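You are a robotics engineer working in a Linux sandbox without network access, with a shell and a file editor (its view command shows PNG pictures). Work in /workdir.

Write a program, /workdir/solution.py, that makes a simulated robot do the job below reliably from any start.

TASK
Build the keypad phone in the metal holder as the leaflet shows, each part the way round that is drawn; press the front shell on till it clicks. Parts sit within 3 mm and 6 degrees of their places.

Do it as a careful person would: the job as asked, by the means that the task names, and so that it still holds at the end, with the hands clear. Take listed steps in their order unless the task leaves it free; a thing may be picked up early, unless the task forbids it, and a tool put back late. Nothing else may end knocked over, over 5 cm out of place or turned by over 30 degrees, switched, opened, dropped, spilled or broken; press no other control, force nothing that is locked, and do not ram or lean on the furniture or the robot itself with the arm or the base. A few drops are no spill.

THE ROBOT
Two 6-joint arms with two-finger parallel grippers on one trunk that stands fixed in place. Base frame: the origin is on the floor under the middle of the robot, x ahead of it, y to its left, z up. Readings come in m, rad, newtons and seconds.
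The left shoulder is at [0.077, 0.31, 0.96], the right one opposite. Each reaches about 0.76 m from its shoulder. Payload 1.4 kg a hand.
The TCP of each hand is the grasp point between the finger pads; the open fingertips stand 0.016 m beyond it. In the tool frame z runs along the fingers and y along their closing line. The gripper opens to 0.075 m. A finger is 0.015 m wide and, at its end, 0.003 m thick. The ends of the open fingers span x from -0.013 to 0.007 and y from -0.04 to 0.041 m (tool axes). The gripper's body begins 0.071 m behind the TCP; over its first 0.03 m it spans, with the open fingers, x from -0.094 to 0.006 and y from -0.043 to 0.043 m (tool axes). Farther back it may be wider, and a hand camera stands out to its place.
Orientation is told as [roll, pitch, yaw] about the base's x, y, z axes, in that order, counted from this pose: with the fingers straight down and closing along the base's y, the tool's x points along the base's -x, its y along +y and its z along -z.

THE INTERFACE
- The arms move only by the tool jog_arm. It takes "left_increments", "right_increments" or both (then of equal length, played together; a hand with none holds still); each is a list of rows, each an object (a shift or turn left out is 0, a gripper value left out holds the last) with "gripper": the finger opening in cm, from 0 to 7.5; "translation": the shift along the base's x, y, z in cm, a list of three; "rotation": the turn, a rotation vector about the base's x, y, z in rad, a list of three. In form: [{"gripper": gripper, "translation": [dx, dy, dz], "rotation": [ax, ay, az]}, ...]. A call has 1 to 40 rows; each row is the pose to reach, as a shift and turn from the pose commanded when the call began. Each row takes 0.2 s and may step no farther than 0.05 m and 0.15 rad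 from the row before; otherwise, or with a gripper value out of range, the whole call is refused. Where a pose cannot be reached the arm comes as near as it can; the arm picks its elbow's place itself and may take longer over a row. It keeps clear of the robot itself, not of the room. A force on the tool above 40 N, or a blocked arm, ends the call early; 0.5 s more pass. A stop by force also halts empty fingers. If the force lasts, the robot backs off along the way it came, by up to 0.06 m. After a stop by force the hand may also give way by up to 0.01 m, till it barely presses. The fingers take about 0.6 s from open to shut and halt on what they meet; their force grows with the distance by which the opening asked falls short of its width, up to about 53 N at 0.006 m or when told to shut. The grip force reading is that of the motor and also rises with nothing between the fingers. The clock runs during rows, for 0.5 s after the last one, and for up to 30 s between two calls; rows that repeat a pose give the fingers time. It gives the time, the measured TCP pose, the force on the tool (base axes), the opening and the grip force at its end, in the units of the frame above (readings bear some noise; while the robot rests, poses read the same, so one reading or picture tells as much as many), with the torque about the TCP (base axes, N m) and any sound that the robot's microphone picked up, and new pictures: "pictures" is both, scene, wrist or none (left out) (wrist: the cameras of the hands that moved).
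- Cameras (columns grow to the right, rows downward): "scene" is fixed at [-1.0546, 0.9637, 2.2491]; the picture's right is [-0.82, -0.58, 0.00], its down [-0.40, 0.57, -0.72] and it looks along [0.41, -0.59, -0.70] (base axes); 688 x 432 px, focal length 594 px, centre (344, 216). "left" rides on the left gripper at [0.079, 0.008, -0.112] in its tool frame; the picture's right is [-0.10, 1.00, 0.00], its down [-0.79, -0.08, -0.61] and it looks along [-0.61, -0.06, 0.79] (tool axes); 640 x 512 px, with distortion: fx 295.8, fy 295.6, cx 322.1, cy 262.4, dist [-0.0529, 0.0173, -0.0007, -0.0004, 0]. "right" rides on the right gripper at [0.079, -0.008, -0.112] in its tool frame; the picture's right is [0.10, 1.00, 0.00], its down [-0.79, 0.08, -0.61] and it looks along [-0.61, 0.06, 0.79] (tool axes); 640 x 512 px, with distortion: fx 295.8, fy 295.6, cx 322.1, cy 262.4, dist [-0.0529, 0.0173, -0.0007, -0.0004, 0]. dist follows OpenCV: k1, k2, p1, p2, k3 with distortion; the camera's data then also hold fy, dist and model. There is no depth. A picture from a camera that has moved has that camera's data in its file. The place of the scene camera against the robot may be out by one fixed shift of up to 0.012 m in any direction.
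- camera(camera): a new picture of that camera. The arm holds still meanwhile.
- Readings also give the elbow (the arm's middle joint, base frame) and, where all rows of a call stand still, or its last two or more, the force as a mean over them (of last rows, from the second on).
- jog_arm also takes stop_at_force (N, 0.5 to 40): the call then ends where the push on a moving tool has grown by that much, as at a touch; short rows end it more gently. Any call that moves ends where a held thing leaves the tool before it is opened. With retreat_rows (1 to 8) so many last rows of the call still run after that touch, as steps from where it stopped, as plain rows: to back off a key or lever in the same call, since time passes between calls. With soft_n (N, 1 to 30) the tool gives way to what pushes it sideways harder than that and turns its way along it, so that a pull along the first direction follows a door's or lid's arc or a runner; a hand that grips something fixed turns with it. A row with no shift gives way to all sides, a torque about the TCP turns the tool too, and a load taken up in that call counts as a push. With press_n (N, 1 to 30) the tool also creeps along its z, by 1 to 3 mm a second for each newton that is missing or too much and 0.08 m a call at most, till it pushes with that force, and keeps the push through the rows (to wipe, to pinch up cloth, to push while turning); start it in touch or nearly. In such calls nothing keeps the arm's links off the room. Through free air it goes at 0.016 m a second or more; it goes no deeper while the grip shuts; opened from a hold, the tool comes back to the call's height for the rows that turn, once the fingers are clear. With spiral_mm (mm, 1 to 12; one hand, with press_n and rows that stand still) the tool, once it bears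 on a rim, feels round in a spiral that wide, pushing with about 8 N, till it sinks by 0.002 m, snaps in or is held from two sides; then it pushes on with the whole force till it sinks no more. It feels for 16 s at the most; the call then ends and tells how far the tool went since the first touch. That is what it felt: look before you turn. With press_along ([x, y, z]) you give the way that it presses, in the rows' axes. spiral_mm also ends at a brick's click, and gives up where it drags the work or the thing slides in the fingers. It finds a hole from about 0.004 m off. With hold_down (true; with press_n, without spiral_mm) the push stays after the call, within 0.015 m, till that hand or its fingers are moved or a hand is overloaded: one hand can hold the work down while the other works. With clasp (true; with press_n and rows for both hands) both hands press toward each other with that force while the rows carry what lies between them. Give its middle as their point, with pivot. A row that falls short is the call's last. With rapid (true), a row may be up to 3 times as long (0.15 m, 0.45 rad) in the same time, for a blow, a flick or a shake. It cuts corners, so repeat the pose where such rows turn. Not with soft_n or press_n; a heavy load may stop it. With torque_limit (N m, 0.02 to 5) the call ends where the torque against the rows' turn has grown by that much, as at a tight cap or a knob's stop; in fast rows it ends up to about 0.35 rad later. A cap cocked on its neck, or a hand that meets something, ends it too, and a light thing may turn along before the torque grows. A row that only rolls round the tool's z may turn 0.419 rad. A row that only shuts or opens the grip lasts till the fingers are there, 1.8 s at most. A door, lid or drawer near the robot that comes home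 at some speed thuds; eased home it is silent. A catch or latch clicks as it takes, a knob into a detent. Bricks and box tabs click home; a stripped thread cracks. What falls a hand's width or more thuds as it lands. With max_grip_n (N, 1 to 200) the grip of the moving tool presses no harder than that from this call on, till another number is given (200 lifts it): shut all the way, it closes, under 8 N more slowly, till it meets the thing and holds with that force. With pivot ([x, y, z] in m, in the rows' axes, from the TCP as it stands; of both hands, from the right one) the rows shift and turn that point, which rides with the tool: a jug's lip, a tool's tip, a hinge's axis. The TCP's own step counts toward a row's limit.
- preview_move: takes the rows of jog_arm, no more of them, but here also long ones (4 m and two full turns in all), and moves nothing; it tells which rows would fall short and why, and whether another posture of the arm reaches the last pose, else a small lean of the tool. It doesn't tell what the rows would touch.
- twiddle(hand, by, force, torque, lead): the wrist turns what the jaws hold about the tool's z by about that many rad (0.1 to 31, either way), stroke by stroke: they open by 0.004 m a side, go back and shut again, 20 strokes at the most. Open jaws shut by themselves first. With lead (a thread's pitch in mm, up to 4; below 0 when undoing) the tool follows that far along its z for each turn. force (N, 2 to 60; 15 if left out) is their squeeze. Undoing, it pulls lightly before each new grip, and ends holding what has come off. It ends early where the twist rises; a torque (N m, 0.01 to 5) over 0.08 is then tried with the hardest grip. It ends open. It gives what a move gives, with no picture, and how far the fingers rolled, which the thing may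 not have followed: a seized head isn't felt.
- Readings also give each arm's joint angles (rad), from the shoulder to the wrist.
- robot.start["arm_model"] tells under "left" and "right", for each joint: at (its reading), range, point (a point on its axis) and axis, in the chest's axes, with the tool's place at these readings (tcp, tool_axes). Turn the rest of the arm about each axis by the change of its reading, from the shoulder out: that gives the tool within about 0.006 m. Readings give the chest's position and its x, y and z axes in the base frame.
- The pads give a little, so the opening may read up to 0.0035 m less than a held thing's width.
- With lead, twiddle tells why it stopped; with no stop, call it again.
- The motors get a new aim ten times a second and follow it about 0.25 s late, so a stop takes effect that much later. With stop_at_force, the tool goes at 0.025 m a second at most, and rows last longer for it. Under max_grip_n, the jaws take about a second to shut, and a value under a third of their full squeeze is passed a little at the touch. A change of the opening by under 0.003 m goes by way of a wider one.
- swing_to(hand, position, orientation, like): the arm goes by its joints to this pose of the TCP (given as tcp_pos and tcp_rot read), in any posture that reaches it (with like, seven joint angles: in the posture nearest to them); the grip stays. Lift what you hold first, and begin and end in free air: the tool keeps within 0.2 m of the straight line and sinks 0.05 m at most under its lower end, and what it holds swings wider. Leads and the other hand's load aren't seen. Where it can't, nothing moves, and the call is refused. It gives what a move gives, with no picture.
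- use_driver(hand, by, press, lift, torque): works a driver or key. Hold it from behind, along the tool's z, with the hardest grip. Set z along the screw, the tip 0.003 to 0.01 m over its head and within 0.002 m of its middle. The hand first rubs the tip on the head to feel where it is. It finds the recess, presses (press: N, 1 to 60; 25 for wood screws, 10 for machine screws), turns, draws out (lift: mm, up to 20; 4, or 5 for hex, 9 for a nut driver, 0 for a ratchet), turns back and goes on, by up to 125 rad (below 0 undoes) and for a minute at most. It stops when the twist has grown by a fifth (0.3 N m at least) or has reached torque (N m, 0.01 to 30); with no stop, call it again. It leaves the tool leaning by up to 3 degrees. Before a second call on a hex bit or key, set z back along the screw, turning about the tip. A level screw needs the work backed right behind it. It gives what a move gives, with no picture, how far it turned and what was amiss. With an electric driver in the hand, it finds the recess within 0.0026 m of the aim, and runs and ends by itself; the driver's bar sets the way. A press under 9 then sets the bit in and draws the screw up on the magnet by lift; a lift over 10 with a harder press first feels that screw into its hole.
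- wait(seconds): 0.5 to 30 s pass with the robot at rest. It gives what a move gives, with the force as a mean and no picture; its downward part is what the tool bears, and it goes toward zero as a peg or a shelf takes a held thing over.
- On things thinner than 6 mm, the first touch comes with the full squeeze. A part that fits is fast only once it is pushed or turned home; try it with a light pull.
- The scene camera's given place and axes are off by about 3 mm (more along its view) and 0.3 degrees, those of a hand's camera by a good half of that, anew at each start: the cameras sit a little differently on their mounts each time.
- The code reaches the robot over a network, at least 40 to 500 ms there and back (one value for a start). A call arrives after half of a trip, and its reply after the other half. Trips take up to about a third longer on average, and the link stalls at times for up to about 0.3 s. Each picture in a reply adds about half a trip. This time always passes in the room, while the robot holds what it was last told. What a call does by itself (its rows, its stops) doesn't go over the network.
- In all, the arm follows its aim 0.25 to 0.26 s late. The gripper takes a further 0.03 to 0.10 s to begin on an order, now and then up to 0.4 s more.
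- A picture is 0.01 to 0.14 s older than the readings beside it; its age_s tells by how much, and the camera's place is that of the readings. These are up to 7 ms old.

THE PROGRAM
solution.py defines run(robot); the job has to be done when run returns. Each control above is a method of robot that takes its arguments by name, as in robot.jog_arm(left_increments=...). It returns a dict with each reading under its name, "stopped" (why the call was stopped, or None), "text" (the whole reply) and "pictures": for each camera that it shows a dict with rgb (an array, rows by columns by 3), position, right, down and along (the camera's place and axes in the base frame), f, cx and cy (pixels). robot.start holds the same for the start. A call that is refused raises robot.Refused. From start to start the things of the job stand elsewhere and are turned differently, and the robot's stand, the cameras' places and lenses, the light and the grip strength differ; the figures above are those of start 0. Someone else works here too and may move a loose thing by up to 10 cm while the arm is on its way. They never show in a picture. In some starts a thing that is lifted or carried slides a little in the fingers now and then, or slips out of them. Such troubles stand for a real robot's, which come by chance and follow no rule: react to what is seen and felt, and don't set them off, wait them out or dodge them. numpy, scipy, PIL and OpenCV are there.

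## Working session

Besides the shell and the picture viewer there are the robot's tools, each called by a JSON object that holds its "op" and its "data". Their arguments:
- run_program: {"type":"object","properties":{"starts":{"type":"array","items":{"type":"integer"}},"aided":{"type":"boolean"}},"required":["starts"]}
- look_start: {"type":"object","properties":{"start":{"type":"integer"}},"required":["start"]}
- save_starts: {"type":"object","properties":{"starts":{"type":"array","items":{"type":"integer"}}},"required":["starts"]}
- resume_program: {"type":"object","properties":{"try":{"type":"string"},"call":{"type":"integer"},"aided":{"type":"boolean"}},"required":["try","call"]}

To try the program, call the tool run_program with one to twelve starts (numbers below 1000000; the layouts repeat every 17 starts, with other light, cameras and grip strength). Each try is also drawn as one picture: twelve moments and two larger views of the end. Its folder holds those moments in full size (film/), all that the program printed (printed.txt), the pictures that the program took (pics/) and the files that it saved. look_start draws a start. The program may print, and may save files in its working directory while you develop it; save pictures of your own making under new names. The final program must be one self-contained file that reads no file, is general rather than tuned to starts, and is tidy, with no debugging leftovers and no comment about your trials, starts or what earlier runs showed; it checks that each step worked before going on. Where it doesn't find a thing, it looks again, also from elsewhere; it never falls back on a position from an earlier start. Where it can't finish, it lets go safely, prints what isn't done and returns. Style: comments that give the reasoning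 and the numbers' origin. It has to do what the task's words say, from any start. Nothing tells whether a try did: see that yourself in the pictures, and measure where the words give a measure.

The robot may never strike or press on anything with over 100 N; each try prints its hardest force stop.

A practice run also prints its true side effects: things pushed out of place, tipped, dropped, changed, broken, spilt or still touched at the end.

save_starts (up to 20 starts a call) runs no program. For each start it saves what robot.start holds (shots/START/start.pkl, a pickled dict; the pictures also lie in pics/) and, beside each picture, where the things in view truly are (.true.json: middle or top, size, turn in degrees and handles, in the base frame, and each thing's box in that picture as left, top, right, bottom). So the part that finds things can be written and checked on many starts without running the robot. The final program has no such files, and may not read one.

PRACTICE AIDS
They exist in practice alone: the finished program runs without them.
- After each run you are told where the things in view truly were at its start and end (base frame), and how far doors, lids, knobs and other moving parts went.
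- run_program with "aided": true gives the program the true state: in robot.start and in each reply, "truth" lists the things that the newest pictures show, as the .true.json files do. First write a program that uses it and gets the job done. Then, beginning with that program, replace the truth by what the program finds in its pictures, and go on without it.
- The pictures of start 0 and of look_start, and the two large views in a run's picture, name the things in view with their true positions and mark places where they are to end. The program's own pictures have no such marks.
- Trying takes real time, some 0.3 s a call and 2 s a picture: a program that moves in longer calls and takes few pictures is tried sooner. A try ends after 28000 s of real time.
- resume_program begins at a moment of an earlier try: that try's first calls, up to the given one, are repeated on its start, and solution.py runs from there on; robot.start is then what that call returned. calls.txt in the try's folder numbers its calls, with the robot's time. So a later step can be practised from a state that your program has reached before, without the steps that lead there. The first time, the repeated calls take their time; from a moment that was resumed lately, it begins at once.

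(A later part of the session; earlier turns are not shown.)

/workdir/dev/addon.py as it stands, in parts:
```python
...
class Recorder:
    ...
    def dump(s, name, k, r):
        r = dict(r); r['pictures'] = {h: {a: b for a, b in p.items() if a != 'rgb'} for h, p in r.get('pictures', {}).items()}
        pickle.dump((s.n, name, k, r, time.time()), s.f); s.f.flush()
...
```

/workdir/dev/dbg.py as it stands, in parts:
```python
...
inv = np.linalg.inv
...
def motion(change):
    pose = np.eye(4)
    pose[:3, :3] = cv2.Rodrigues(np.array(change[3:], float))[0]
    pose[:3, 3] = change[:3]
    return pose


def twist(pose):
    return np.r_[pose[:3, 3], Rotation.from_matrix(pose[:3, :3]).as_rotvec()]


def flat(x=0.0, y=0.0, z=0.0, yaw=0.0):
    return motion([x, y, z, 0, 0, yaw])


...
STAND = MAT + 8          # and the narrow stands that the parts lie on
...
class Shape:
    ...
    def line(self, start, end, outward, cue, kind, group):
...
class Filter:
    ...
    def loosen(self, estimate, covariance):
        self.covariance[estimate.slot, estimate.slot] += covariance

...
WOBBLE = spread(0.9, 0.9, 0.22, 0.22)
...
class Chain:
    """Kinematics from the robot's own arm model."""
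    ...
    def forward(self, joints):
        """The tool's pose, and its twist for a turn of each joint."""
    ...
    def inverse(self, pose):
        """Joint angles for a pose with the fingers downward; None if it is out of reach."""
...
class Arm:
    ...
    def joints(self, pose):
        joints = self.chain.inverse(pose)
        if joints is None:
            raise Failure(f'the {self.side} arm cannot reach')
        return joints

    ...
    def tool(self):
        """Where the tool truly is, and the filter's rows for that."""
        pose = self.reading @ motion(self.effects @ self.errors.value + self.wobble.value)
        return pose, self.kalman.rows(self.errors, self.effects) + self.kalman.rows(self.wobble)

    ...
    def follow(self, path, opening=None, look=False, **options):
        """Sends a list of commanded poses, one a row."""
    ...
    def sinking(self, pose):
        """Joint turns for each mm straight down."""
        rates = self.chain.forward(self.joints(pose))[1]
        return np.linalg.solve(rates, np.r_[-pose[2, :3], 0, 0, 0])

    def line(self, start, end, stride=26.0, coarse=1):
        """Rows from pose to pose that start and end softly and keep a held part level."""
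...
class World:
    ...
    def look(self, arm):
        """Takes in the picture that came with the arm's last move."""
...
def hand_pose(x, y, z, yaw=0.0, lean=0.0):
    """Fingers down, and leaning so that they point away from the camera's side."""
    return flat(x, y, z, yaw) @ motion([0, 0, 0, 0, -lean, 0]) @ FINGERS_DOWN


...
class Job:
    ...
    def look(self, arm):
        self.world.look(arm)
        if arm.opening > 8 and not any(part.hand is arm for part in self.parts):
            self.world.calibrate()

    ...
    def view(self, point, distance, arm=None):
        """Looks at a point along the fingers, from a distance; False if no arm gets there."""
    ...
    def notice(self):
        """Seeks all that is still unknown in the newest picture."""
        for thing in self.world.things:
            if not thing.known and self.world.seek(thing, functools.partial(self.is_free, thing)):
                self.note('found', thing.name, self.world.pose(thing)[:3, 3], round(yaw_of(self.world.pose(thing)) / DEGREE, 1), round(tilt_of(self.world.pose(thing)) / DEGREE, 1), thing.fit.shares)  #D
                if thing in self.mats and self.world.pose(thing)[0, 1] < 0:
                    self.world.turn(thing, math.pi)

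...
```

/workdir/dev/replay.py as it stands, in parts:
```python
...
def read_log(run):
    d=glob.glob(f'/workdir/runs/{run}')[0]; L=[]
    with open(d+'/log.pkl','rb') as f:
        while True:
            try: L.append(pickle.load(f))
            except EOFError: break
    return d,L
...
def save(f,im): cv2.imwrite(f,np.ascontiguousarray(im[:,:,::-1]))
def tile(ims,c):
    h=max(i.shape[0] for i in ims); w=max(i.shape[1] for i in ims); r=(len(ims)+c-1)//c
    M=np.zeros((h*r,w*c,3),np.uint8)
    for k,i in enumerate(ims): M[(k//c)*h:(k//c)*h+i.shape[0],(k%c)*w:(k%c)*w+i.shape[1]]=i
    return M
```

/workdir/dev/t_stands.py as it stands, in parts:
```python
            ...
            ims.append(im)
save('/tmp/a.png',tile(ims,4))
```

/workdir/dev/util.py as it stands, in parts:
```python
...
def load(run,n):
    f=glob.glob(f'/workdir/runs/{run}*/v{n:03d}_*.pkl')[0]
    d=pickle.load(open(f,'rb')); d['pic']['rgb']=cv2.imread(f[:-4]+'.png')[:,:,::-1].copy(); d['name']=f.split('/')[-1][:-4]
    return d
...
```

```bash
cd /workdir/dev; cat > an11.py <<'E'
from replay import *
from dbg import *
ims=[]
for st in (12,9):
    q0,log=pickle.load(open(f'../runs/011_start{st}/hyst.pkl','rb')); d,L=read_log(f'011_start{st}'); ch=Chain(L[0][3],'right')
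    A=[l for l in log if not l[0]]; n=len(A)//6
    for j in range(6):
        im=np.full((330,330,3),255,np.uint8); P=lambda a,b:(int(165+a*6),int(165-b*6))
        for v in range(-20,21,10): cv2.line(im,P(v,-27),P(v,27),(220,220,220)); cv2.line(im,P(-27,v),P(27,v),(220,220,220))
        S=A[j*n:(j+1)*n]
        for k in range(6):
            pts=np.array([P(l[1][j]*1e3,l[2][k]*1e3) for l in S]); cv2.polylines(im,[pts],False,(255,0,0) if k==j else [(0,0,0),(0,160,0),(0,0,255),(200,0,200),(0,180,180),(150,150,0)][k],2 if k==j else 1)
        cv2.putText(im,f'{st} j{j+1}',(5,15),0,.5,(0,0,0)); ims.append(im)
    B=[l for l in log if l[0]]
    for i,j in enumerate((0,3,4,5)):
        S=B[i*12:(i+1)*12]; out=[]
        for l in S:
            q=l[2]+q0; fk,rates=ch.forward(q); t=twist(inv(fk)@l[4])
            out.append(np.r_[l[1][j]*1e3,l[2][j]*1e3,t[:3],t[3:]*1e3])
        out=np.array(out); out[:,2:]-=out[:,2:].mean(0); print(st,'joint',j+1,'rate',rates[:,j]); np.set_printoptions(precision=1,formatter={'float':lambda v:'%5.1f'%v}); print(out.T)
save('/tmp/a.png',tile(ims,6))
E
python an11.py
```

```text
12 joint 1 rate [185.64 381.39 -55.82  -0.26  -0.02  -0.97]
[[  5.0  10.0  15.0  10.0   5.0   0.0  -5.0 -10.0 -15.0 -10.0  -5.0   0.0]
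 [  2.7   7.7  12.7   9.7   7.7   2.7  -1.3  -6.3 -11.3  -9.3  -8.3  -4.3]
 [  0.1  -0.5  -0.4   0.2   0.5   0.4   0.4   0.4   0.2  -0.2  -0.4  -0.6]
 [ -0.3  -1.0  -0.9   0.2   0.8   0.7   0.7   0.9   0.6  -0.2  -0.4  -1.0]
 [  0.1   0.2   0.1  -0.1  -0.1  -0.1  -0.1  -0.2  -0.0   0.1   0.1   0.1]
 [  1.7   1.5   0.7  -0.1  -0.7  -0.5  -0.7  -0.9  -1.1  -0.6  -0.3   1.0]
 [  0.7  -0.5  -0.2  -0.1   0.0  -0.3   0.3  -0.5   0.2   0.4   0.2  -0.3]
 [  1.4   3.0   2.9  -0.2  -1.7  -2.0  -2.2  -2.7  -1.7   0.4   1.2   1.7]]
12 joint 4 rate [214.3 -111.2 -39.2   0.4   0.9  -0.1]
[[ 10.0  20.0  30.0  20.0  10.0   0.0 -10.0 -20.0 -30.0 -20.0 -10.0   0.0]
 [  4.5  13.5  23.5  21.5   9.5  -0.5  -5.5 -14.5 -23.5 -23.5 -19.5  -9.5]
 [ -0.0  -0.1   0.7  -0.1  -0.4  -0.1   0.1  -0.1   0.1   0.1   0.0  -0.2]
 [ -0.8  -0.5   1.1  -0.3  -0.2  -0.0  -0.2   1.2   0.0   0.0   0.1  -0.6]
 [  0.3   0.1  -0.1   0.1  -0.2   0.1   0.1  -0.8  -0.0   0.1   0.1   0.2]
 [  0.8   0.5  -0.8   1.7   0.7  -1.4   0.5  -1.9   0.4  -0.3  -0.8   0.4]
 [  0.2   0.8   0.3  -0.3  -0.9   0.9   0.9  -2.0   0.6   0.2  -0.2  -0.4]
 [  3.1   2.1  -2.3   0.8   0.9   0.1  -0.5  -2.1  -1.1  -1.1   0.0   0.1]]
12 joint 5 rate [-73.7 -149.1  19.4   0.9  -0.4  -0.0]
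[[ 10.0  20.0  30.0  20.0  10.0   0.0 -10.0 -20.0 -30.0 -20.0 -10.0   0.0]
 [  4.8  18.8  25.8  25.8  13.8   4.8  -7.2 -14.2 -28.2 -21.2 -18.2  -2.2]
 [  0.4  -0.8  -0.2  -0.1   0.5   0.3   0.6  -0.1  -0.2   0.1  -0.3  -0.2]
 [ -0.3  -0.3   0.3  -0.6   0.1   0.2   0.1   0.2   0.1   0.3   0.3  -0.5]
 [  0.3  -0.2   0.3   0.6   0.1   0.1   0.4  -0.3  -0.4  -0.4  -0.4  -0.1]
 [  0.8  -2.4  -1.1  -0.1   2.6   1.7   1.3  -0.8   1.1  -0.7  -1.5  -0.9]
 [  0.7  -0.9  -0.7   0.0   1.2   0.4   2.1  -0.9  -2.0   0.3  -0.9   0.7]
 [ -0.4   3.8  -0.5   1.3  -2.2  -1.2  -0.8  -2.1   0.3   0.2   0.0   1.6]]
12 joint 6 rate [  0.0  44.0   0.0   0.0  -0.0   1.0]
[[ 10.0  20.0  30.0  20.0  10.0   0.0 -10.0 -20.0 -30.0 -20.0 -10.0   0.0]
 [  6.2  15.2  29.2  25.2  15.2   1.2  -3.8 -12.8 -26.8 -19.8 -14.8  -5.8]
 [ -0.2   0.2  -0.1   0.9   0.3   0.3   0.1   0.1  -0.0  -0.6  -0.3  -0.8]
 [ -0.4  -0.1  -0.6   0.1   0.4   0.5   0.2   0.1   0.1  -0.3   0.3  -0.4]
 [ -0.0  -0.1   0.0   0.6  -0.0  -0.1  -0.0  -0.0  -0.1  -0.1  -0.1  -0.0]
 [ -0.4   1.3   1.1   2.5   1.3   0.6   0.8  -0.2  -0.6  -1.6  -3.1  -1.8]
 [  1.2   0.6   1.3   1.9  -0.4   0.2  -0.4  -0.7  -0.8  -1.2  -0.7  -1.0]
 [  1.6  -1.4   0.6  -1.2  -0.5  -1.1   0.2  -0.1  -0.1   1.3  -0.6   1.4]]
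9 joint 1 rate [190.8 380.9 -46.6  -0.2  -0.0  -1.0]
[[  5.0  10.0  15.0  10.0   5.0   0.0  -5.0 -10.0 -15.0 -10.0  -5.0   0.0]
 [  3.4   5.4  12.4   8.4   6.4   1.4  -3.6  -8.6 -12.6 -10.6  -8.6  -1.6]
 [ -0.7  -0.6  -0.5   0.5   0.6   0.9   0.7   0.8  -0.1  -0.4  -0.6  -0.6]
 [ -0.9  -0.9  -1.0   0.7   1.2   1.2   1.3   1.1   0.4  -0.6  -0.9  -1.6]
 [  0.3   0.3   0.2  -0.0  -0.2   0.1  -0.1  -0.1  -0.6  -0.1   0.0   0.3]
 [  1.2   3.0   1.4  -0.0   0.1  -0.4  -0.5  -0.4  -1.7  -0.5  -1.3  -1.0]
 [  0.7  -0.3   1.1   1.4  -0.7   1.2   0.0  -0.1  -1.0  -0.5  -1.4  -0.4]
 [  1.2   1.5   1.4  -0.8  -1.9  -2.6  -2.7  -2.6   0.5   1.7   1.6   2.7]]
9 joint 4 rate [214.1 -111.6 -39.1   0.4   0.9  -0.1]
[[ 10.0  20.0  30.0  20.0  10.0   0.0 -10.0 -20.0 -30.0 -20.0 -10.0   0.0]
 [  7.0  12.0  26.0  23.0  10.0   7.0  -7.0 -11.0 -28.0 -23.0 -18.0   0.0]
 [ -0.2  -0.1   0.0   0.1  -0.1   0.2  -0.6   0.2   0.1   0.1   0.2   0.0]
 [ -0.8  -0.7  -0.6  -0.1  -0.3   0.4   0.8   0.3   0.1   0.4   0.3   0.2]
 [ -0.1  -0.0  -0.1  -0.3  -0.3   0.0  -0.2   0.0   0.2   0.0   0.2   0.3]
 [  2.5   2.4   2.4  -0.7   0.8  -0.6  -2.1  -1.8  -0.4  -0.4  -1.0  -1.2]
 [ -0.7  -0.6   0.8   1.3  -1.4  -0.2  -0.8   0.6   0.5   0.1   0.1   0.2]
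 [  2.4   2.1   1.5   1.7   0.9  -0.7  -3.0  -0.2  -1.5  -0.2  -1.0  -1.9]]
9 joint 5 rate [-73.9 -148.9  19.6   0.9  -0.4  -0.0]
[[ 10.0  20.0  30.0  20.0  10.0   0.0 -10.0 -20.0 -30.0 -20.0 -10.0   0.0]
 [  5.9  10.9  21.9  21.9  16.9   5.9  -8.1 -16.1 -23.1 -25.1 -15.1  -9.1]
 [  0.2   0.2   0.3  -0.0  -0.3  -0.2  -0.2   0.0  -0.3   0.4  -0.2   0.3]
 [ -0.6   0.2   0.5  -0.1  -0.7   0.2   0.2  -0.1   0.4   0.2   0.0  -0.2]
 [  0.0  -0.2   0.1   0.0   0.1  -0.0   0.1   0.0  -0.1   0.0  -0.0  -0.1]
 [  1.5  -0.3  -0.6  -0.1  -0.5  -0.0  -1.0   1.6   0.5   0.3  -1.4  -0.1]
 [  0.7   0.0   0.7   0.7   1.0  -1.0  -1.3  -0.1  -1.7   1.8  -1.2   0.3]
 [ -0.1   0.6  -1.1   1.8  -0.2  -0.3  -2.9   0.7  -0.5  -0.0   1.5   0.5]]
9 joint 6 rate [ -0.1  44.0   0.0   0.0  -0.0   1.0]
[[ 10.0  20.0  30.0  20.0  10.0   0.0 -10.0 -20.0 -30.0 -20.0 -10.0   0.0]
 [  5.1  13.1  22.1  22.1  13.1   8.1 -10.9 -13.9 -27.9 -20.9 -17.9  -6.9]
 [  0.1  -0.3   0.2  -0.4   0.1   0.5   0.6   0.5  -0.2  -0.3  -0.5  -0.4]
 [ -0.4   0.4  -0.1  -0.9  -0.2   0.0   0.2   0.2  -0.6   0.3   0.5   0.5]
 [ -0.1  -0.4   0.1  -0.1  -0.2   0.1   0.2   0.2   0.1  -0.0   0.2   0.1]
 [  2.8  -0.3   0.3  -0.1   0.2   0.9   0.6   0.3  -0.1  -0.9  -1.4  -2.3]
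 [ -1.2  -2.1   0.2  -0.2   1.0   1.3   0.7   1.1   0.3  -0.7  -0.3  -0.1]
 [ -0.8   0.2   0.8   2.3   1.3   1.0   0.1  -1.4   2.3  -1.8  -0.8  -3.3]]
```

View /tmp/a.png

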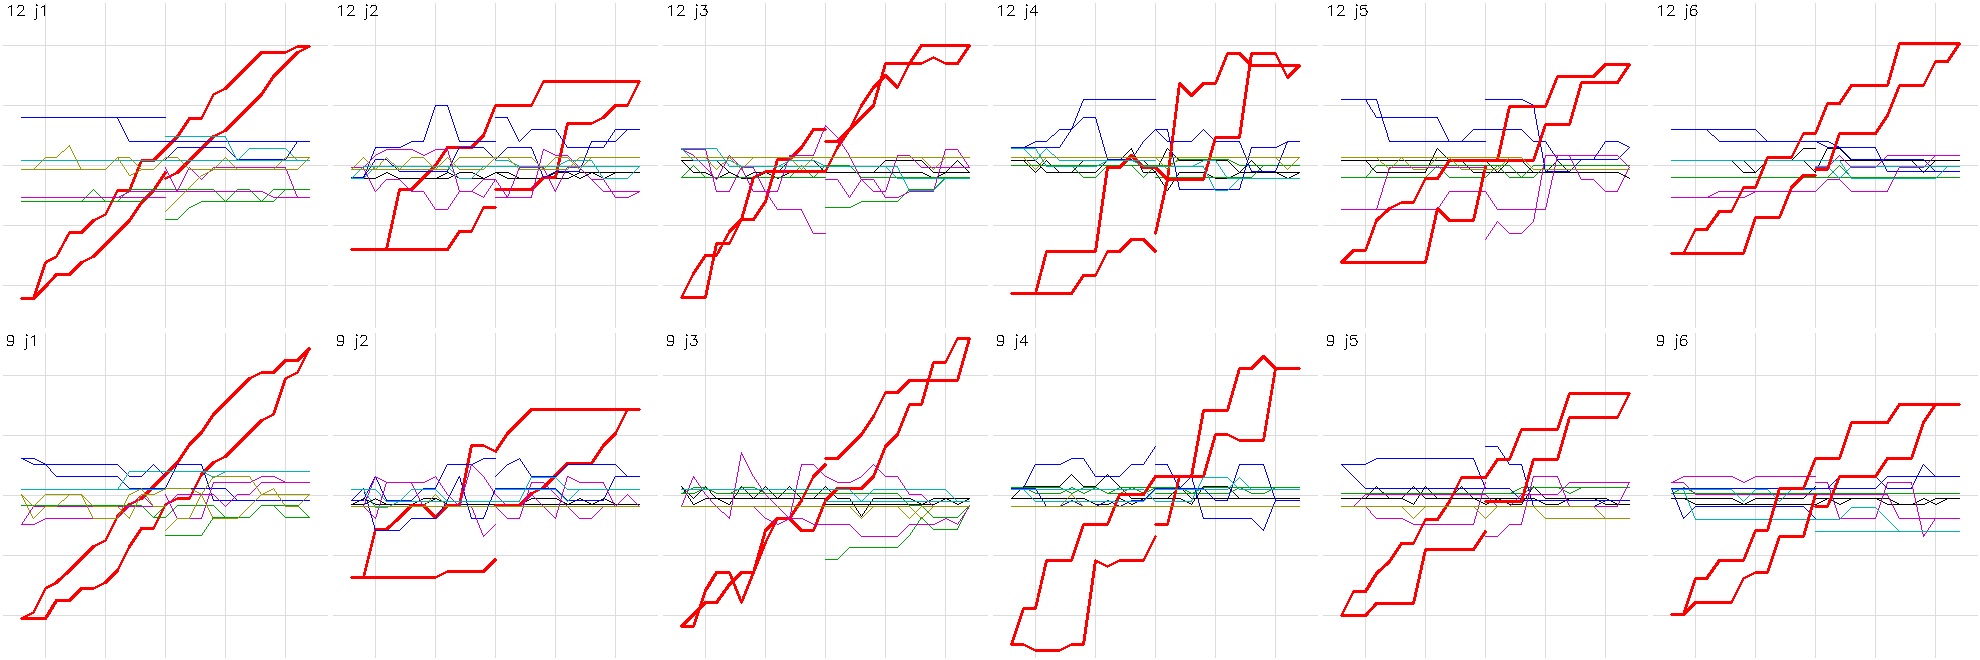

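```bash
cd /workdir/dev; cat > an11b.py <<'E'
from replay import *
from dbg import *
np.set_printoptions(precision=1,linewidth=250,formatter={'float':lambda v:'%4.1f'%v})
st=12
q0,log=pickle.load(open(f'../runs/011_start{st}/hyst.pkl','rb')); d,L=read_log(f'011_start{st}'); ch=Chain(L[0][3],'right')
A=[l for l in log if not l[0]]; n=len(A)//6
for j in (0,2):
    print('joint',j+1)
    for l in A[j*n:(j+1)*n][:30]:
        c=ch.forward(q0+l[1])[0]; fk=ch.forward(q0+l[2])[0]
        print('%4.0f'%(l[1][j]*1e3),'q',l[2]*1e3,'read-cmd',(l[3]-c)[:3,3],twist(l[3]@inv(c))[3:]*1e3,'read-fk',(l[3]-fk)[:3,3],twist(l[3]@inv(fk))[3:]*1e3)
print(L[50][3]['text'])
log=pickle.load(open('../runs/007_start15/log.pkl','rb'))
for mode in ('up','one','ramp3','ramp10','ease','hold','tiny'):
    P=np.array([l[2]['right_tcp_pos'] for l in log if l[0]==mode])*1000
    print(mode,P.mean(0),P.std(0))
    if mode in('hold','tiny','ease'): print(P.T-P.mean(0)[:,None])
E
python an11b.py; sed -n 70,140p ../runs/007_start15/solution.py | grep -n -A22 "for mode"
```

```text
joint 1
   0 q [-2.3 -9.1  0.9 -0.5  4.8 -7.8] read-cmd [ 2.2 -0.9  3.5] [-0.1 -9.7  3.0] read-fk [ 0.3  0.5 -0.1] [ 1.9  0.1 -1.1]
   2 q [-1.3 -9.1  2.9 -4.5  4.8 -5.8] read-cmd [ 2.1 -0.8  3.0] [-0.0 -10.7  1.0] read-fk [-0.2  0.7 -0.1] [ 0.5  0.9 -0.2]
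   4 q [ 0.7 -7.1  2.9 -0.5  4.8 -3.8] read-cmd [ 1.7 -1.3  2.7] [-0.1 -7.7 -1.0] read-fk [ 0.5  0.7  0.4] [ 2.7 -1.3 -0.3]
   6 q [ 2.7 -6.1  2.9 -2.5  4.8 -1.8] read-cmd [ 1.7 -1.5  2.0] [-2.0 -7.8 -1.5] read-fk [ 0.1  0.2  0.1] [-0.2 -0.5  1.1]
   8 q [ 4.7 -6.1  2.9 -0.5  4.8 -0.8] read-cmd [ 1.7 -1.4  1.9] [-0.1 -7.7 -3.0] read-fk [ 0.6  0.6  0.1] [ 2.4 -2.2  0.6]
  10 q [ 5.7 -6.1  2.9 -0.5  4.8  1.2] read-cmd [ 1.8 -1.5  1.8] [-0.1 -7.7 -5.0] read-fk [ 0.5  0.7 -0.0] [ 1.9 -2.2  1.6]
  12 q [ 7.7 -6.1  0.9 -0.5  0.8 -0.8] read-cmd [ 1.4 -1.5  1.6] [-1.2 -4.7 -4.2] read-fk [-0.2 -0.1 -0.7] [-3.0  0.6 -0.6]
  14 q [ 9.7 -6.1  0.9 -0.5  2.8 -0.8] read-cmd [ 1.2 -1.5  1.8] [-1.2 -3.8 -3.2] read-fk [-0.6  0.2 -0.5] [-1.4  2.6  0.9]
  16 q [11.7 -6.1  0.9 -0.5  2.8 -0.8] read-cmd [ 1.5 -1.7  1.7] [-1.2 -3.8 -4.2] read-fk [-0.2  0.0 -0.6] [-1.4  2.6 -0.1]
  18 q [14.7 -6.1  0.9 -0.5  2.8 -0.8] read-cmd [ 1.3 -1.4  1.7] [-0.2 -4.7 -4.0] read-fk [-0.2 -0.1 -0.6] [-0.4  1.6 -0.8]
  20 q [16.7 -4.1  0.9 -0.5  2.8  1.2] read-cmd [ 1.6 -1.4  1.6] [-0.2 -4.7 -6.0] read-fk [ 0.3 -0.0  0.1] [ 0.1 -0.1 -0.9]
  22 q [18.7 -4.1  3.9 -5.5  0.8  1.2] read-cmd [ 1.6 -0.7  1.1] [ 2.8 -5.6 -4.2] read-fk [ 0.3  0.3  0.2] [ 0.3 -0.2  0.4]
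  24 q [19.7 -4.1  3.9 -5.5  0.8  1.2] read-cmd [ 1.7 -1.1  1.2] [ 0.9 -5.7 -4.7] read-fk [ 0.2  0.3  0.3] [-1.6 -0.3  0.9]
  22 q [19.7 -4.1  3.9 -5.5  0.8 -0.8] read-cmd [ 1.5 -0.7  1.2] [ 0.9 -5.7 -2.7] read-fk [ 0.4 -0.0  0.3] [-1.1 -0.3 -1.0]
  20 q [18.7 -4.1  3.9 -5.5  0.8 -0.8] read-cmd [ 1.2 -0.2  1.2] [ 0.9 -6.7 -1.7] read-fk [ 0.3  0.2  0.3] [-1.0 -1.3 -1.0]
  18 q [18.7 -4.1  3.9 -5.5  0.8 -0.8] read-cmd [ 0.6  0.1  0.7] [ 0.9 -6.7  0.3] read-fk [ 0.2 -0.3 -0.2] [-1.0 -1.3 -1.0]
  16 q [18.7 -6.1  3.9 -4.5  0.8 -0.8] read-cmd [ 0.1  0.8  1.6] [ 0.9 -6.7  2.3] read-fk [ 0.1 -0.4 -0.1] [-1.5 -0.4 -1.0]
  14 q [16.7 -4.1  3.9 -4.5  0.8 -0.8] read-cmd [ 0.0  1.0  1.0] [ 0.7 -3.7  2.3] read-fk [ 0.2 -0.1  0.2] [-0.7  0.8 -1.0]
  12 q [14.7 -4.1  3.9 -4.5  0.8 -0.8] read-cmd [-0.3  1.5  1.0] [ 0.7 -3.7  4.3] read-fk [-0.1  0.5  0.2] [-0.7  0.8  1.0]
  10 q [12.7 -6.1  3.9 -4.5  0.8 -0.8] read-cmd [ 0.1  1.4  0.9] [ 0.8 -4.7  2.3] read-fk [ 0.0  0.2 -0.8] [-1.6  1.6 -1.0]
   8 q [11.7 -4.1  3.9 -4.5  0.8 -0.8] read-cmd [-0.0  0.9  1.0] [ 0.8 -4.7  2.3] read-fk [ 0.4 -0.5  0.2] [-0.6 -0.2 -2.0]
   6 q [ 7.7 -4.1  3.9 -4.5  0.8 -0.8] read-cmd [ 0.2  0.8  1.1] [ 0.7 -3.7  1.3] read-fk [ 0.1  0.1  0.3] [-0.7  0.8 -1.0]
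   4 q [ 7.7 -4.1  3.9 -4.5  0.8 -0.8] read-cmd [-0.3  1.4  1.1] [ 0.7 -3.7  3.3] read-fk [ 0.1  0.0  0.3] [-0.7  0.8 -1.0]
   2 q [ 4.7 -4.1  3.9 -4.5  0.8  1.2] read-cmd [-0.3  1.5  1.0] [ 0.7 -3.7  1.3] read-fk [-0.1  0.3  0.2] [-1.2  0.9 -0.1]
   0 q [ 2.7 -4.1  3.9 -4.5  0.8  1.2] read-cmd [-0.1  1.0  0.9] [ 0.7 -4.7  2.3] read-fk [ 0.1 -0.1  0.1] [-1.1 -0.1  0.9]
  -2 q [ 0.7 -4.1  3.9 -4.5  0.8 -0.8] read-cmd [ 0.1  0.9  0.9] [ 1.7 -4.7  0.6] read-fk [ 0.3 -0.2  0.1] [ 0.3 -0.1 -2.8]
  -4 q [ 0.7 -4.1  3.9 -4.5  0.8 -0.8] read-cmd [-0.3  1.6  0.8] [ 1.7 -4.7  2.6] read-fk [ 0.3 -0.2 -0.0] [ 0.3 -0.1 -2.8]
  -6 q [-4.3 -4.1  3.9 -4.5  0.8  1.2] read-cmd [-0.1  1.1  1.0] [ 0.7 -4.7  1.3] read-fk [-0.1  0.3  0.2] [-1.1 -0.1  0.9]
  -8 q [-4.3 -6.1  7.9 -5.5  0.8  1.2] read-cmd [-0.9  1.1  0.3] [ 0.7 -4.7  3.3] read-fk [ 0.3  0.1 -0.4] [-0.7 -1.0  0.9]
 -10 q [-8.3 -6.1  7.9 -5.5  0.8 -0.8] read-cmd [-0.8  0.7  0.2] [ 0.7 -4.7  1.3] read-fk [-0.0  0.5 -0.5] [-0.2 -1.0 -1.0]
joint 3
   0 q [-1.3 -7.1  3.9 -2.5 -0.2  1.2] read-cmd [ 0.2  0.1  2.1] [ 4.6 -3.6 -0.7] read-fk [-0.3  0.4  0.1] [ 1.4  1.4  1.7]
   2 q [-1.3 -7.1  3.9 -2.5 -0.2  1.2] read-cmd [ 0.9  0.5  2.5] [ 5.5 -5.3 -0.7] read-fk [-0.3  0.4 -0.0] [ 1.4  1.4  1.7]
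   4 q [-1.3 -7.1  5.9 -5.5 -0.2  1.2] read-cmd [ 1.6  0.5  2.5] [ 6.5 -7.1 -0.7] read-fk [-0.2  0.1  0.0] [ 0.9  2.3  1.7]
   6 q [-1.3 -6.1  7.9 -2.5 -0.2  1.2] read-cmd [ 0.4  0.1  1.2] [ 1.4 -2.0 -2.2] read-fk [-0.6  0.1 -0.9] [-2.2  3.8  0.2]
   8 q [-1.3 -6.1  9.9 -2.5 -0.2  1.2] read-cmd [ 1.0  0.7  1.8] [ 5.3 -4.7  0.5] read-fk [-0.1  0.7 -0.3] [ 1.6  1.1  2.9]
  10 q [-1.3 -6.1 16.9 -5.5 -0.2  1.2] read-cmd [ 0.2  0.0  0.7] [ 4.3 -4.5  0.0] read-fk [ 0.1  0.5 -0.2] [ 1.6 -0.4  2.4]
  12 q [-1.3 -6.1 16.9 -5.5 -0.2  1.2] read-cmd [ 0.8  0.4  1.0] [ 5.2 -6.3  0.0] read-fk [ 0.1  0.5 -0.3] [ 1.6 -0.4  2.4]
  14 q [-1.3 -4.1 16.9 -4.5 -4.2  1.2] read-cmd [ 0.8  0.6  1.0] [ 6.0 -2.0  0.0] read-fk [ 0.2  0.1 -0.0] [-0.6  1.1  1.6]
  16 q [-1.3 -4.1 16.9 -4.5 -4.2  1.2] read-cmd [ 1.3  1.0  1.4] [ 7.0 -3.8  0.0] read-fk [ 0.1  0.1 -0.1] [-0.6  1.1  1.6]
  18 q [-2.3 -4.1 17.9 -4.5 -4.2 -0.8] read-cmd [ 1.8  0.7  1.5] [ 7.9 -5.5 -2.0] read-fk [ 0.1  0.1 -0.2] [ 0.4  0.2 -1.4]
  20 q [-1.3 -2.1 16.9  2.5 -2.2  1.2] read-cmd [ 0.6  0.9  1.5] [ 2.9 -1.5 -1.5] read-fk [-0.3  0.6 -0.0] [-0.6 -0.1  0.5]
  22 q [ 0.7 -2.1 16.9  2.5 -2.2  1.2] read-cmd [ 1.2  1.3  2.0] [ 3.9 -3.2 -1.5] read-fk [ 0.1 -0.1 -0.0] [-0.6 -0.1 -1.5]
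  24 q [-1.3 -2.1 19.9 -0.5 -2.2  1.2] read-cmd [ 1.8  1.1  1.7] [ 4.8 -5.0 -1.5] read-fk [ 0.0  0.2 -0.1] [-0.6 -0.1  0.5]
  22 q [-1.3 -2.1 19.9 -0.5 -2.2  1.2] read-cmd [ 1.1  0.9  1.3] [ 3.9 -3.2 -1.5] read-fk [-0.1  0.4 -0.1] [-0.6 -0.1  0.5]
  20 q [-1.3 -2.1 19.9 -0.5 -2.2  1.2] read-cmd [ 0.5  0.5  0.4] [ 2.9 -1.5 -1.5] read-fk [-0.1  0.3 -0.5] [-0.6 -0.1  0.5]
  18 q [-1.3 -2.1 19.9 -0.5 -2.2  1.2] read-cmd [-0.2  0.1  0.2] [ 2.0  0.3 -1.5] read-fk [-0.1  0.3 -0.2] [-0.6 -0.1  0.5]
  16 q [ 0.7 -2.1 19.9 -0.5 -2.2  1.2] read-cmd [-1.0  0.1 -0.3] [ 1.0  2.1  0.5] read-fk [ 0.1 -0.1 -0.3] [-0.6 -0.1  0.5]
  14 q [ 0.7 -2.1 16.9  1.5 -2.2  1.2] read-cmd [-0.8  0.6  0.2] [ 2.0  2.9  1.0] read-fk [ 0.4  0.5  0.1] [ 0.9 -0.1  1.0]
  12 q [ 0.7 -2.1 12.9  1.5 -2.2  1.2] read-cmd [-0.5  0.1  0.2] [ 1.1  2.6 -1.0] read-fk [ 0.1 -0.4 -0.4] [-0.9  1.4 -1.0]
  10 q [ 0.7 -2.1 14.9 -4.5 -0.2  1.2] read-cmd [ 0.2  0.5 -0.1] [ 2.3 -2.6 -0.5] read-fk [ 0.6  0.3  0.1] [ 1.0 -1.1 -0.1]
   8 q [-1.3 -2.1 12.9 -4.5 -0.2  1.2] read-cmd [-0.2 -0.3 -0.5] [ 1.3  1.2 -0.5] read-fk [-0.2  0.3 -0.3] [ 0.0  2.6  1.9]
   6 q [-1.3 -2.1  9.9 -2.5 -0.2  1.2] read-cmd [-0.6 -0.6 -0.4] [ 0.4  1.0 -0.5] read-fk [-0.4  0.1 -0.4] [-0.4  1.5  1.9]
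   4 q [-1.3 -0.1  5.9  1.5 -0.2  1.2] read-cmd [-0.3 -0.3  0.0] [-0.5  0.7 -0.5] read-fk [ 0.3  0.6  0.5] [ 0.6 -2.2  1.9]
   2 q [-1.3 -0.1  2.9  4.5 -0.2  1.2] read-cmd [-0.6 -0.5  0.2] [-1.5  4.5 -0.5] read-fk [ 0.3  0.5  0.4] [ 0.5 -0.2  1.9]
   0 q [-1.3 -0.1 -1.1  6.5 -0.2  1.2] read-cmd [-0.9 -0.4  0.6] [-0.5  4.3  0.0] read-fk [-0.1  0.6  0.4] [ 1.6 -0.4  2.4]
  -2 q [ 0.7 -2.1 -1.1  1.5  0.8  1.2] read-cmd [-0.6 -0.2  0.3] [-1.3  1.0  0.0] read-fk [-0.2 -0.3 -0.3] [-0.8  1.2  0.6]
  -4 q [ 0.7 -2.1 -1.1  1.5  0.8  1.2] read-cmd [-1.1 -0.6 -0.2] [-2.3  2.8  0.0] read-fk [-0.1 -0.3 -0.3] [-0.8  1.2  0.6]
  -6 q [ 0.7 -2.1 -1.1  1.5  0.8  1.2] read-cmd [-1.7 -0.8 -0.7] [-3.2  4.6  0.0] read-fk [-0.1 -0.2 -0.3] [-0.8  1.2  0.6]
  -8 q [-1.3 -2.1 -1.1 -4.5 -0.2  1.2] read-cmd [-0.7 -0.6 -1.0] [ 0.8  1.4 -1.7] read-fk [-0.0  0.3 -0.2] [ 0.5  1.1  0.7]
 -10 q [-1.3 -2.1 -1.1 -4.5 -0.2  1.2] read-cmd [-1.3 -0.9 -1.5] [-0.2  3.2 -0.7] read-fk [-0.0  0.4 -0.3] [ 0.5  1.1  1.7]
time: 64.0
left_tcp_pos: [0.2807, 0.4261, 0.9176]
left_tcp_rot: [-0.014, -0.001, -0.002]
left_ft_force: [-0.5, -0.6, 0.6]
left_wrist_torque: [-0.01, -0.02, -0.04]
left_grip_width: 0.0749
left_finger_force: 0.0
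left_joint angles: [-0.452, 0.115, 0.0, 1.955, 1.077, 1.557, -0.454]
left_elbow: [0.1051, 0.322, 1.222]
right_tcp_pos: [0.4397, -0.1031, 0.8067]
right_tcp_rot: [-0.016, -0.262, 0.014]
right_ft_force: [0.6, 0.2, -0.2]
right_wrist_torque: [0.01, 0.04, 0.02]
right_grip_width: 0.0749
right_finger_force: 0.0
right_joint angles: [0.485, 0.682, 0.0, 1.597, 0.634, 1.703, 0.457]
right_elbow: [0.2251, -0.213, 1.1649]
right joints allow a turn about the tool's z of: [1.571, -2.618]
chest position: [-0.0001, -0.0001, 0.9601]
chest axes: [[1.0, 0.0, 0.0], [0.0, 1.0, 0.0], [0.0, 0.0, 1.0]]
up [439.5 35.0 799.2] [ 0.7  0.7  1.2]
one [442.3 38.1 796.5] [ 0.9  0.8  1.4]
ramp3 [442.4 37.8 796.8] [ 0.7  0.5  1.0]
ramp10 [442.3 37.1 796.2] [ 0.6  0.4  0.7]
ease [442.1 36.9 795.9] [ 0.3  0.4  0.5]
[[-0.1 -0.1  0.0  0.1  0.2 -0.3 -0.2  0.5 -0.6  0.4]
 [ 0.0 -0.2 -0.3  0.0  0.8 -0.4 -0.2  0.4 -0.3  0.1]
 [-0.4 -0.1 -0.0  0.2  0.2  0.1 -0.5  1.1 -0.9  0.5]]
hold [442.0 37.1 795.9] [ 0.4  0.3  0.3]
[[ 0.4  0.4  0.4 -0.9 -0.2 -0.2 -0.1 -0.1]
 [-0.1 -0.1 -0.2  0.7 -0.0 -0.0 -0.0 -0.0]
 [ 0.4  0.4  0.3 -0.2 -0.2 -0.2 -0.2 -0.2]]
tiny [441.9 37.2 795.6] [ 0.0  0.0  0.0]
[[-0.0 -0.0 -0.0 -0.0 -0.0 -0.0 -0.0 -0.0 -0.0  0.1  0.1  0.1]
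 [-0.1 -0.1 -0.1  0.0  0.0  0.0  0.0  0.0  0.0  0.0  0.0  0.0]
 [ 0.1  0.1  0.1  0.1 -0.0 -0.0 -0.0 -0.0 -0.0 -0.0 -0.0 -0.0]]
28:    for mode,rows in (('one',[-up]),('ramp3',[-up*i/3 for i in range(1,4)]),('ramp10',[-up*i/10 for i in range(1,11)]),('ease',[-up*(1-0.55**i) for i in range(1,8)]+[-up])):
29-        for k in range(10):
30-            jog([up],'up'); jog(rows,mode)
31-    for k in range(8): jog([[0,0,0]],'hold')
32-    for k in range(12): jog([[0,0,0.00001*(-1)**k]],'tiny')
33-    pickle.dump(log,open('log.pkl','wb'))
```

```bash
cd /workdir/dev; cat > an11c.py <<'E'
from replay import *
from dbg import *
np.set_printoptions(precision=1,linewidth=250,formatter={'float':lambda v:'%4.1f'%v})
for st in (12,):
  q0,log=pickle.load(open(f'../runs/011_start{st}/hyst.pkl','rb')); d,L=read_log(f'011_start{st}'); ch=Chain(L[0][3],'right')
  B=[l for l in log if l[0]]; LP=[l[3] for l in L if l[3]['pictures']][-48:]
  def cam(r):
    p=r['pictures']['right']; c=flat(*1000*np.array(p['position'])); c[:3,:3]=np.c_[p['right'],p['down'],p['along']]; return c
  print(LP[0]['pictures']['right'])
  off=np.mean([twist(inv(l[3])@l[4]) for l in B],0); mount=np.mean([twist(inv(l[3])@cam(r)) for l,r in zip(B,LP)],0)
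  for l,r in list(zip(B,LP))[24:]:
    v=l[4]@inv(motion(off)); c=cam(r)@inv(motion(mount))
    print(l[1][4:]*1e3,'told',l[2]*1e3,'vis',(ch.inverse(v)-q0)*1e3,'vis-read',twist(inv(l[3])@v)*[1,1,1,1e3,1e3,1e3],'cam-read',twist(inv(l[3])@c)*[1,1,1,1e3,1e3,1e3])
E
python an11c.py
```

```text
{'position': array([ 0.3, -0.1,  0.9]), 'right': array([-0.1,  1.0, -0.0]), 'down': array([ 0.6,  0.1,  0.8]), 'along': array([ 0.8,  0.1, -0.6]), 'f': 295.8, 'cx': 322.1, 'cy': 262.4, 'fy': 295.6, 'dist': array([-0.1,  0.0, -0.0, -0.0,  0.0]), 'model': 'radial', 'age_s': 0.042}
[10.0  0.0] told [-1.3 -2.1  5.9 -7.5  4.8 -0.8] vis [-1.6 -1.7  6.1 -8.0  4.5 -2.4] vis-read [-0.1 -0.5  0.1 -1.5 -0.5 -0.3] cam-read [ 0.0 -0.2 -0.1 -0.6 -0.3 -0.1]
[20.0  0.0] told [ 0.7 -0.1  2.9 -0.5 18.8 -0.8] vis [-1.8 -0.6  1.6 -1.7 15.9 -0.7] vis-read [-0.6 -0.4  0.0 -2.0  0.1  1.0] cam-read [ 0.1  0.1  0.2  0.3 -0.3 -0.8]
[30.0  0.0] told [-1.3 -2.1  3.9 -2.5 25.8  1.2] vis [-1.2 -1.0  2.5 -4.1 24.6 -0.4] vis-read [-0.2  0.0  0.4 -0.7 -0.5 -1.0] cam-read [-0.1 -0.2  0.2  1.1 -0.6 -0.2]
[20.0  0.0] told [ 0.7 -2.1  2.9 -2.5 25.8  1.2] vis [-1.1 -1.1  2.8 -4.5 24.7 -0.4] vis-read [-0.4 -0.3  0.3 -0.7 -0.8 -1.0] cam-read [-0.1 -0.1  0.2  0.5 -0.3 -0.8]
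[10.0  0.0] told [-2.3 -2.1  2.9 -2.5 13.8  1.2] vis [-0.8 -0.4  0.2  0.1 15.3 -0.4] vis-read [ 0.5  0.8 -0.1  1.7  0.8 -2.5] cam-read [-0.1  0.6  0.1 -0.2 -0.1  1.1]
[ 0.0  0.0] told [-1.3 -2.1  3.9 -2.5  4.8  1.2] vis [-0.1 -0.9  2.1 -1.4  5.8  0.3] vis-read [-0.0  0.1 -0.0  0.2 -0.1 -1.4] cam-read [ 0.2  0.1  0.1 -0.7  0.6 -0.1]
[-10.0 -0.0] told [-1.3 -2.1  2.9 -7.5 -7.2  1.2] vis [-0.6 -0.1  1.1 -6.0 -7.5  0.4] vis-read [ 0.2  0.0  0.1  0.1 -0.5 -1.2] cam-read [ 0.1  0.2 -0.1 -0.6 -1.3 -0.1]
[-20.0 -0.0] told [-1.3 -0.1  2.9 -5.5 -14.2  3.2] vis [-1.0 -0.7  1.9 -6.0 -15.0  0.3] vis-read [-0.2 -0.4 -0.0  0.6  0.2 -1.0] cam-read [-0.1 -0.1 -0.1  0.5  0.0  0.0]
[-30.0 -0.0] told [-1.3 -0.1  2.9 -5.5 -28.2  1.2] vis [-0.7 -1.1  2.3 -5.9 -26.8  0.9] vis-read [ 0.2 -0.2 -0.1 -0.0 -0.6 -0.6] cam-read [ 0.1 -0.0 -0.2 -1.1 -0.3  0.5]
[-20.0 -0.0] told [-1.3 -0.1  2.9 -4.5 -21.2  1.2] vis [-1.0 -0.6  1.4 -3.3 -22.5  0.7] vis-read [-0.1 -0.2 -0.3  0.1 -0.6  0.1] cam-read [ 0.1 -0.0 -0.1  0.3 -0.9  0.2]
[-10.0 -0.0] told [-1.3 -0.1  0.9 -0.5 -18.2  1.2] vis [-1.2 -0.8 -0.4 -0.8 -19.7  0.1] vis-read [-0.0  0.0 -0.2 -0.6  0.6 -2.1] cam-read [-0.2 -0.0 -0.3  0.3  0.3 -0.8]
[ 0.0  0.0] told [ 0.7 -0.1  0.9 -2.5 -2.2  1.2] vis [-1.1 -0.3 -0.0 -2.1 -4.4  0.0] vis-read [-0.3 -0.6  0.1 -0.1  0.4  1.5] cam-read [-0.2 -0.2 -0.1  1.1 -0.1  0.7]
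[ 0.0 10.0] told [ 0.7 -0.1  0.9 -2.5 -2.2  6.2] vis [-0.7 -0.0 -1.0 -1.0 -3.5  5.6] vis-read [-0.3 -0.4  0.0  0.0  0.5 -0.1] cam-read [-0.1  0.0 -0.0 -0.1  0.1 -0.0]
[ 0.0 20.0] told [-1.3 -0.1  0.9 -2.5 -4.2 15.2] vis [-0.5 -0.1 -0.4 -0.8 -3.2 13.7] vis-read [-0.1  0.0 -0.1  0.2  0.7 -0.9] cam-read [-0.4  0.1  0.1  0.0  0.1  0.3]
[ 0.0 30.0] told [ 0.7 -0.1  0.9 -2.5 -2.2 29.2] vis [-0.4  0.3 -1.1 -0.2 -2.2 27.9] vis-read [-0.1 -0.3 -0.0 -0.4  0.4 -0.4] cam-read [-0.0  0.0  0.1 -0.8 -0.4  0.4]
[ 0.0 20.0] told [-2.3 -2.1  0.9 -2.5 -2.2 25.2] vis [-0.5 -0.3  0.0 -1.2 -0.5 25.1] vis-read [ 0.7  0.2  0.4  0.9  1.3 -3.1] cam-read [ 0.2 -0.0  0.0 -0.3  0.5 -1.0]
[ 0.0 10.0] told [-2.3 -0.1  5.9 -4.5 -2.2 15.2] vis [-0.4 -0.2  5.0 -3.9 -0.6 15.7] vis-read [ 0.1  0.6 -0.2  0.3 -0.5 -0.4] cam-read [ 0.1  0.2 -0.1  0.1  0.0  0.8]
[ 0.0  0.0] told [-2.3 -0.1  5.9 -4.5 -2.2  1.2] vis [-0.5  0.0  4.4 -3.4 -1.4  1.0] vis-read [ 0.2  0.7 -0.2 -1.1  0.2 -2.4] cam-read [-0.0 -0.1 -0.0 -1.2 -0.2 -0.7]
[-0.0 -10.0] told [-1.3 -0.1  5.9 -4.5 -2.2 -3.8] vis [-0.4 -0.3  5.0 -4.2 -1.2 -3.6] vis-read [-0.0  0.4 -0.0  0.4 -0.3 -1.2] cam-read [-0.1  0.0  0.1  0.4  0.1  0.4]
[-0.0 -20.0] told [-1.3 -0.1  5.9 -4.5 -2.2 -12.8] vis [-0.8 -0.9  6.1 -5.4 -2.0 -13.4] vis-read [-0.1  0.2  0.0 -1.0 -0.4 -0.9] cam-read [-0.1  0.0 -0.1 -0.3  0.2 -0.1]
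[-0.0 -30.0] told [-1.3 -0.1  5.9 -4.5 -2.2 -26.8] vis [-1.0 -1.0  5.9 -5.4 -2.4 -27.7] vis-read [-0.2  0.0  0.0 -1.9  0.8 -1.4] cam-read [-0.1  0.0  0.1 -1.4  1.1 -0.8]
[-0.0 -20.0] told [ 0.7 -0.1  2.9 -0.5 -0.2 -19.8] vis [-0.8 -1.0  2.2 -1.8 -1.5 -21.1] vis-read [-0.3 -0.2 -0.1 -0.4 -0.8  0.1] cam-read [-0.2  0.1 -0.1  0.3 -0.4  0.7]
[-0.0 -10.0] told [-1.3 -0.1  2.9 -0.5 -0.2 -14.8] vis [-1.7 -0.9  2.3 -2.1 -2.9 -17.0] vis-read [-0.2 -0.3  0.1 -0.7  0.7  0.3] cam-read [-0.3  0.2 -0.2  1.0  0.5  0.7]
[ 0.0  0.0] told [ 0.7 -0.1  2.9 -0.5 -0.2 -5.8] vis [-1.2 -0.6  1.5 -1.5 -1.9 -7.5] vis-read [-0.3 -0.5 -0.0 -0.7 -0.9 -1.2] cam-read [ 0.0  0.0  0.0  0.0 -0.6 -0.6]
```

```bash
cd /workdir; cat > dev/x_glide.py <<'E'

def run(robot):
    job = Job(robot); w = job.world; left, right = w.arms; arm = right
    job.view(np.array([430, -80, STAND]), 130, arm); job.notice()
    job.view(np.array([400, -130, STAND]), 100, arm); job.notice()
    job.go(arm, hand_pose(440, -100, 808, 0, 0.25)); job.notice()
    q0 = arm.joints(arm.command); log = []; sk = arm.sinking(arm.reading); e = np.eye(6)
    def go(tag, qs, look=True):
        arm.follow([arm.chain.forward(q0 + q)[0] for q in qs], look=look)
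        if look:
            w.kalman.loosen(arm.wobble, WOBBLE); job.look(arm)
        log.append((tag, arm.reading, arm.tool()[0]))
    ease = [1, 1, .72, .5, .32, .19, .1, .04, .01, 0]
    slow = [1, 1] + list(np.linspace(1, 0.12, 14)[1:]) + [.07, .035, .01, 0]
    P = {'A': [s * (-15 * sk - .014 * e[0]) for s in [.5] + ease],
         'B': [s * (-15 * sk - .014 * e[0]) for s in [.5] + slow],
         'C': [s * (-15 * sk - .014 * e[0] - .016 * e[4] - .014 * e[5]) for s in [.5] + ease],
         'D': [-15 * sk - .014 * e[0] * s for s in (1, 1, .6, .3, .12, .04, 0)] + [-15 * sk * s for s in (.75, .5, .3, .15, .05, 0)]}
    for k in range(9):
        for name, rows in P.items():
            go(name, rows)
            go(name + 's', [4 * sk * s for s in (.3, .55, .75, .88, .96, 1)])
    pickle.dump(log, open('glide.pkl', 'wb'))
E
cat dev/dbg.py dev/x_glide.py dev/addon.py > solution.py
cat > dev/an12.py <<'E'
from replay import *
for f in sorted(glob.glob(f'../runs/{sys.argv[1]}_*/glide.pkl')):
    log=pickle.load(open(f,'rb')); print(f)
    for n in sorted({l[0] for l in log if len(l[0])==1}):
        V=np.array([l[2][:3,3] for l in log if l[0]==n]); S=np.array([l[2][:3,3] for l in log if l[0]==n+'s']); R=np.array([l[1][:3,3] for l in log if l[0]==n])
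        print(n,'mean',V.mean(0),'sd',V.std(0),'| sink',(S-V).mean(0),(S-V).std(0),'end sd',S.std(0),'| vis-read sd',(V-R).std(0))
E
```

```text
(no output)
```

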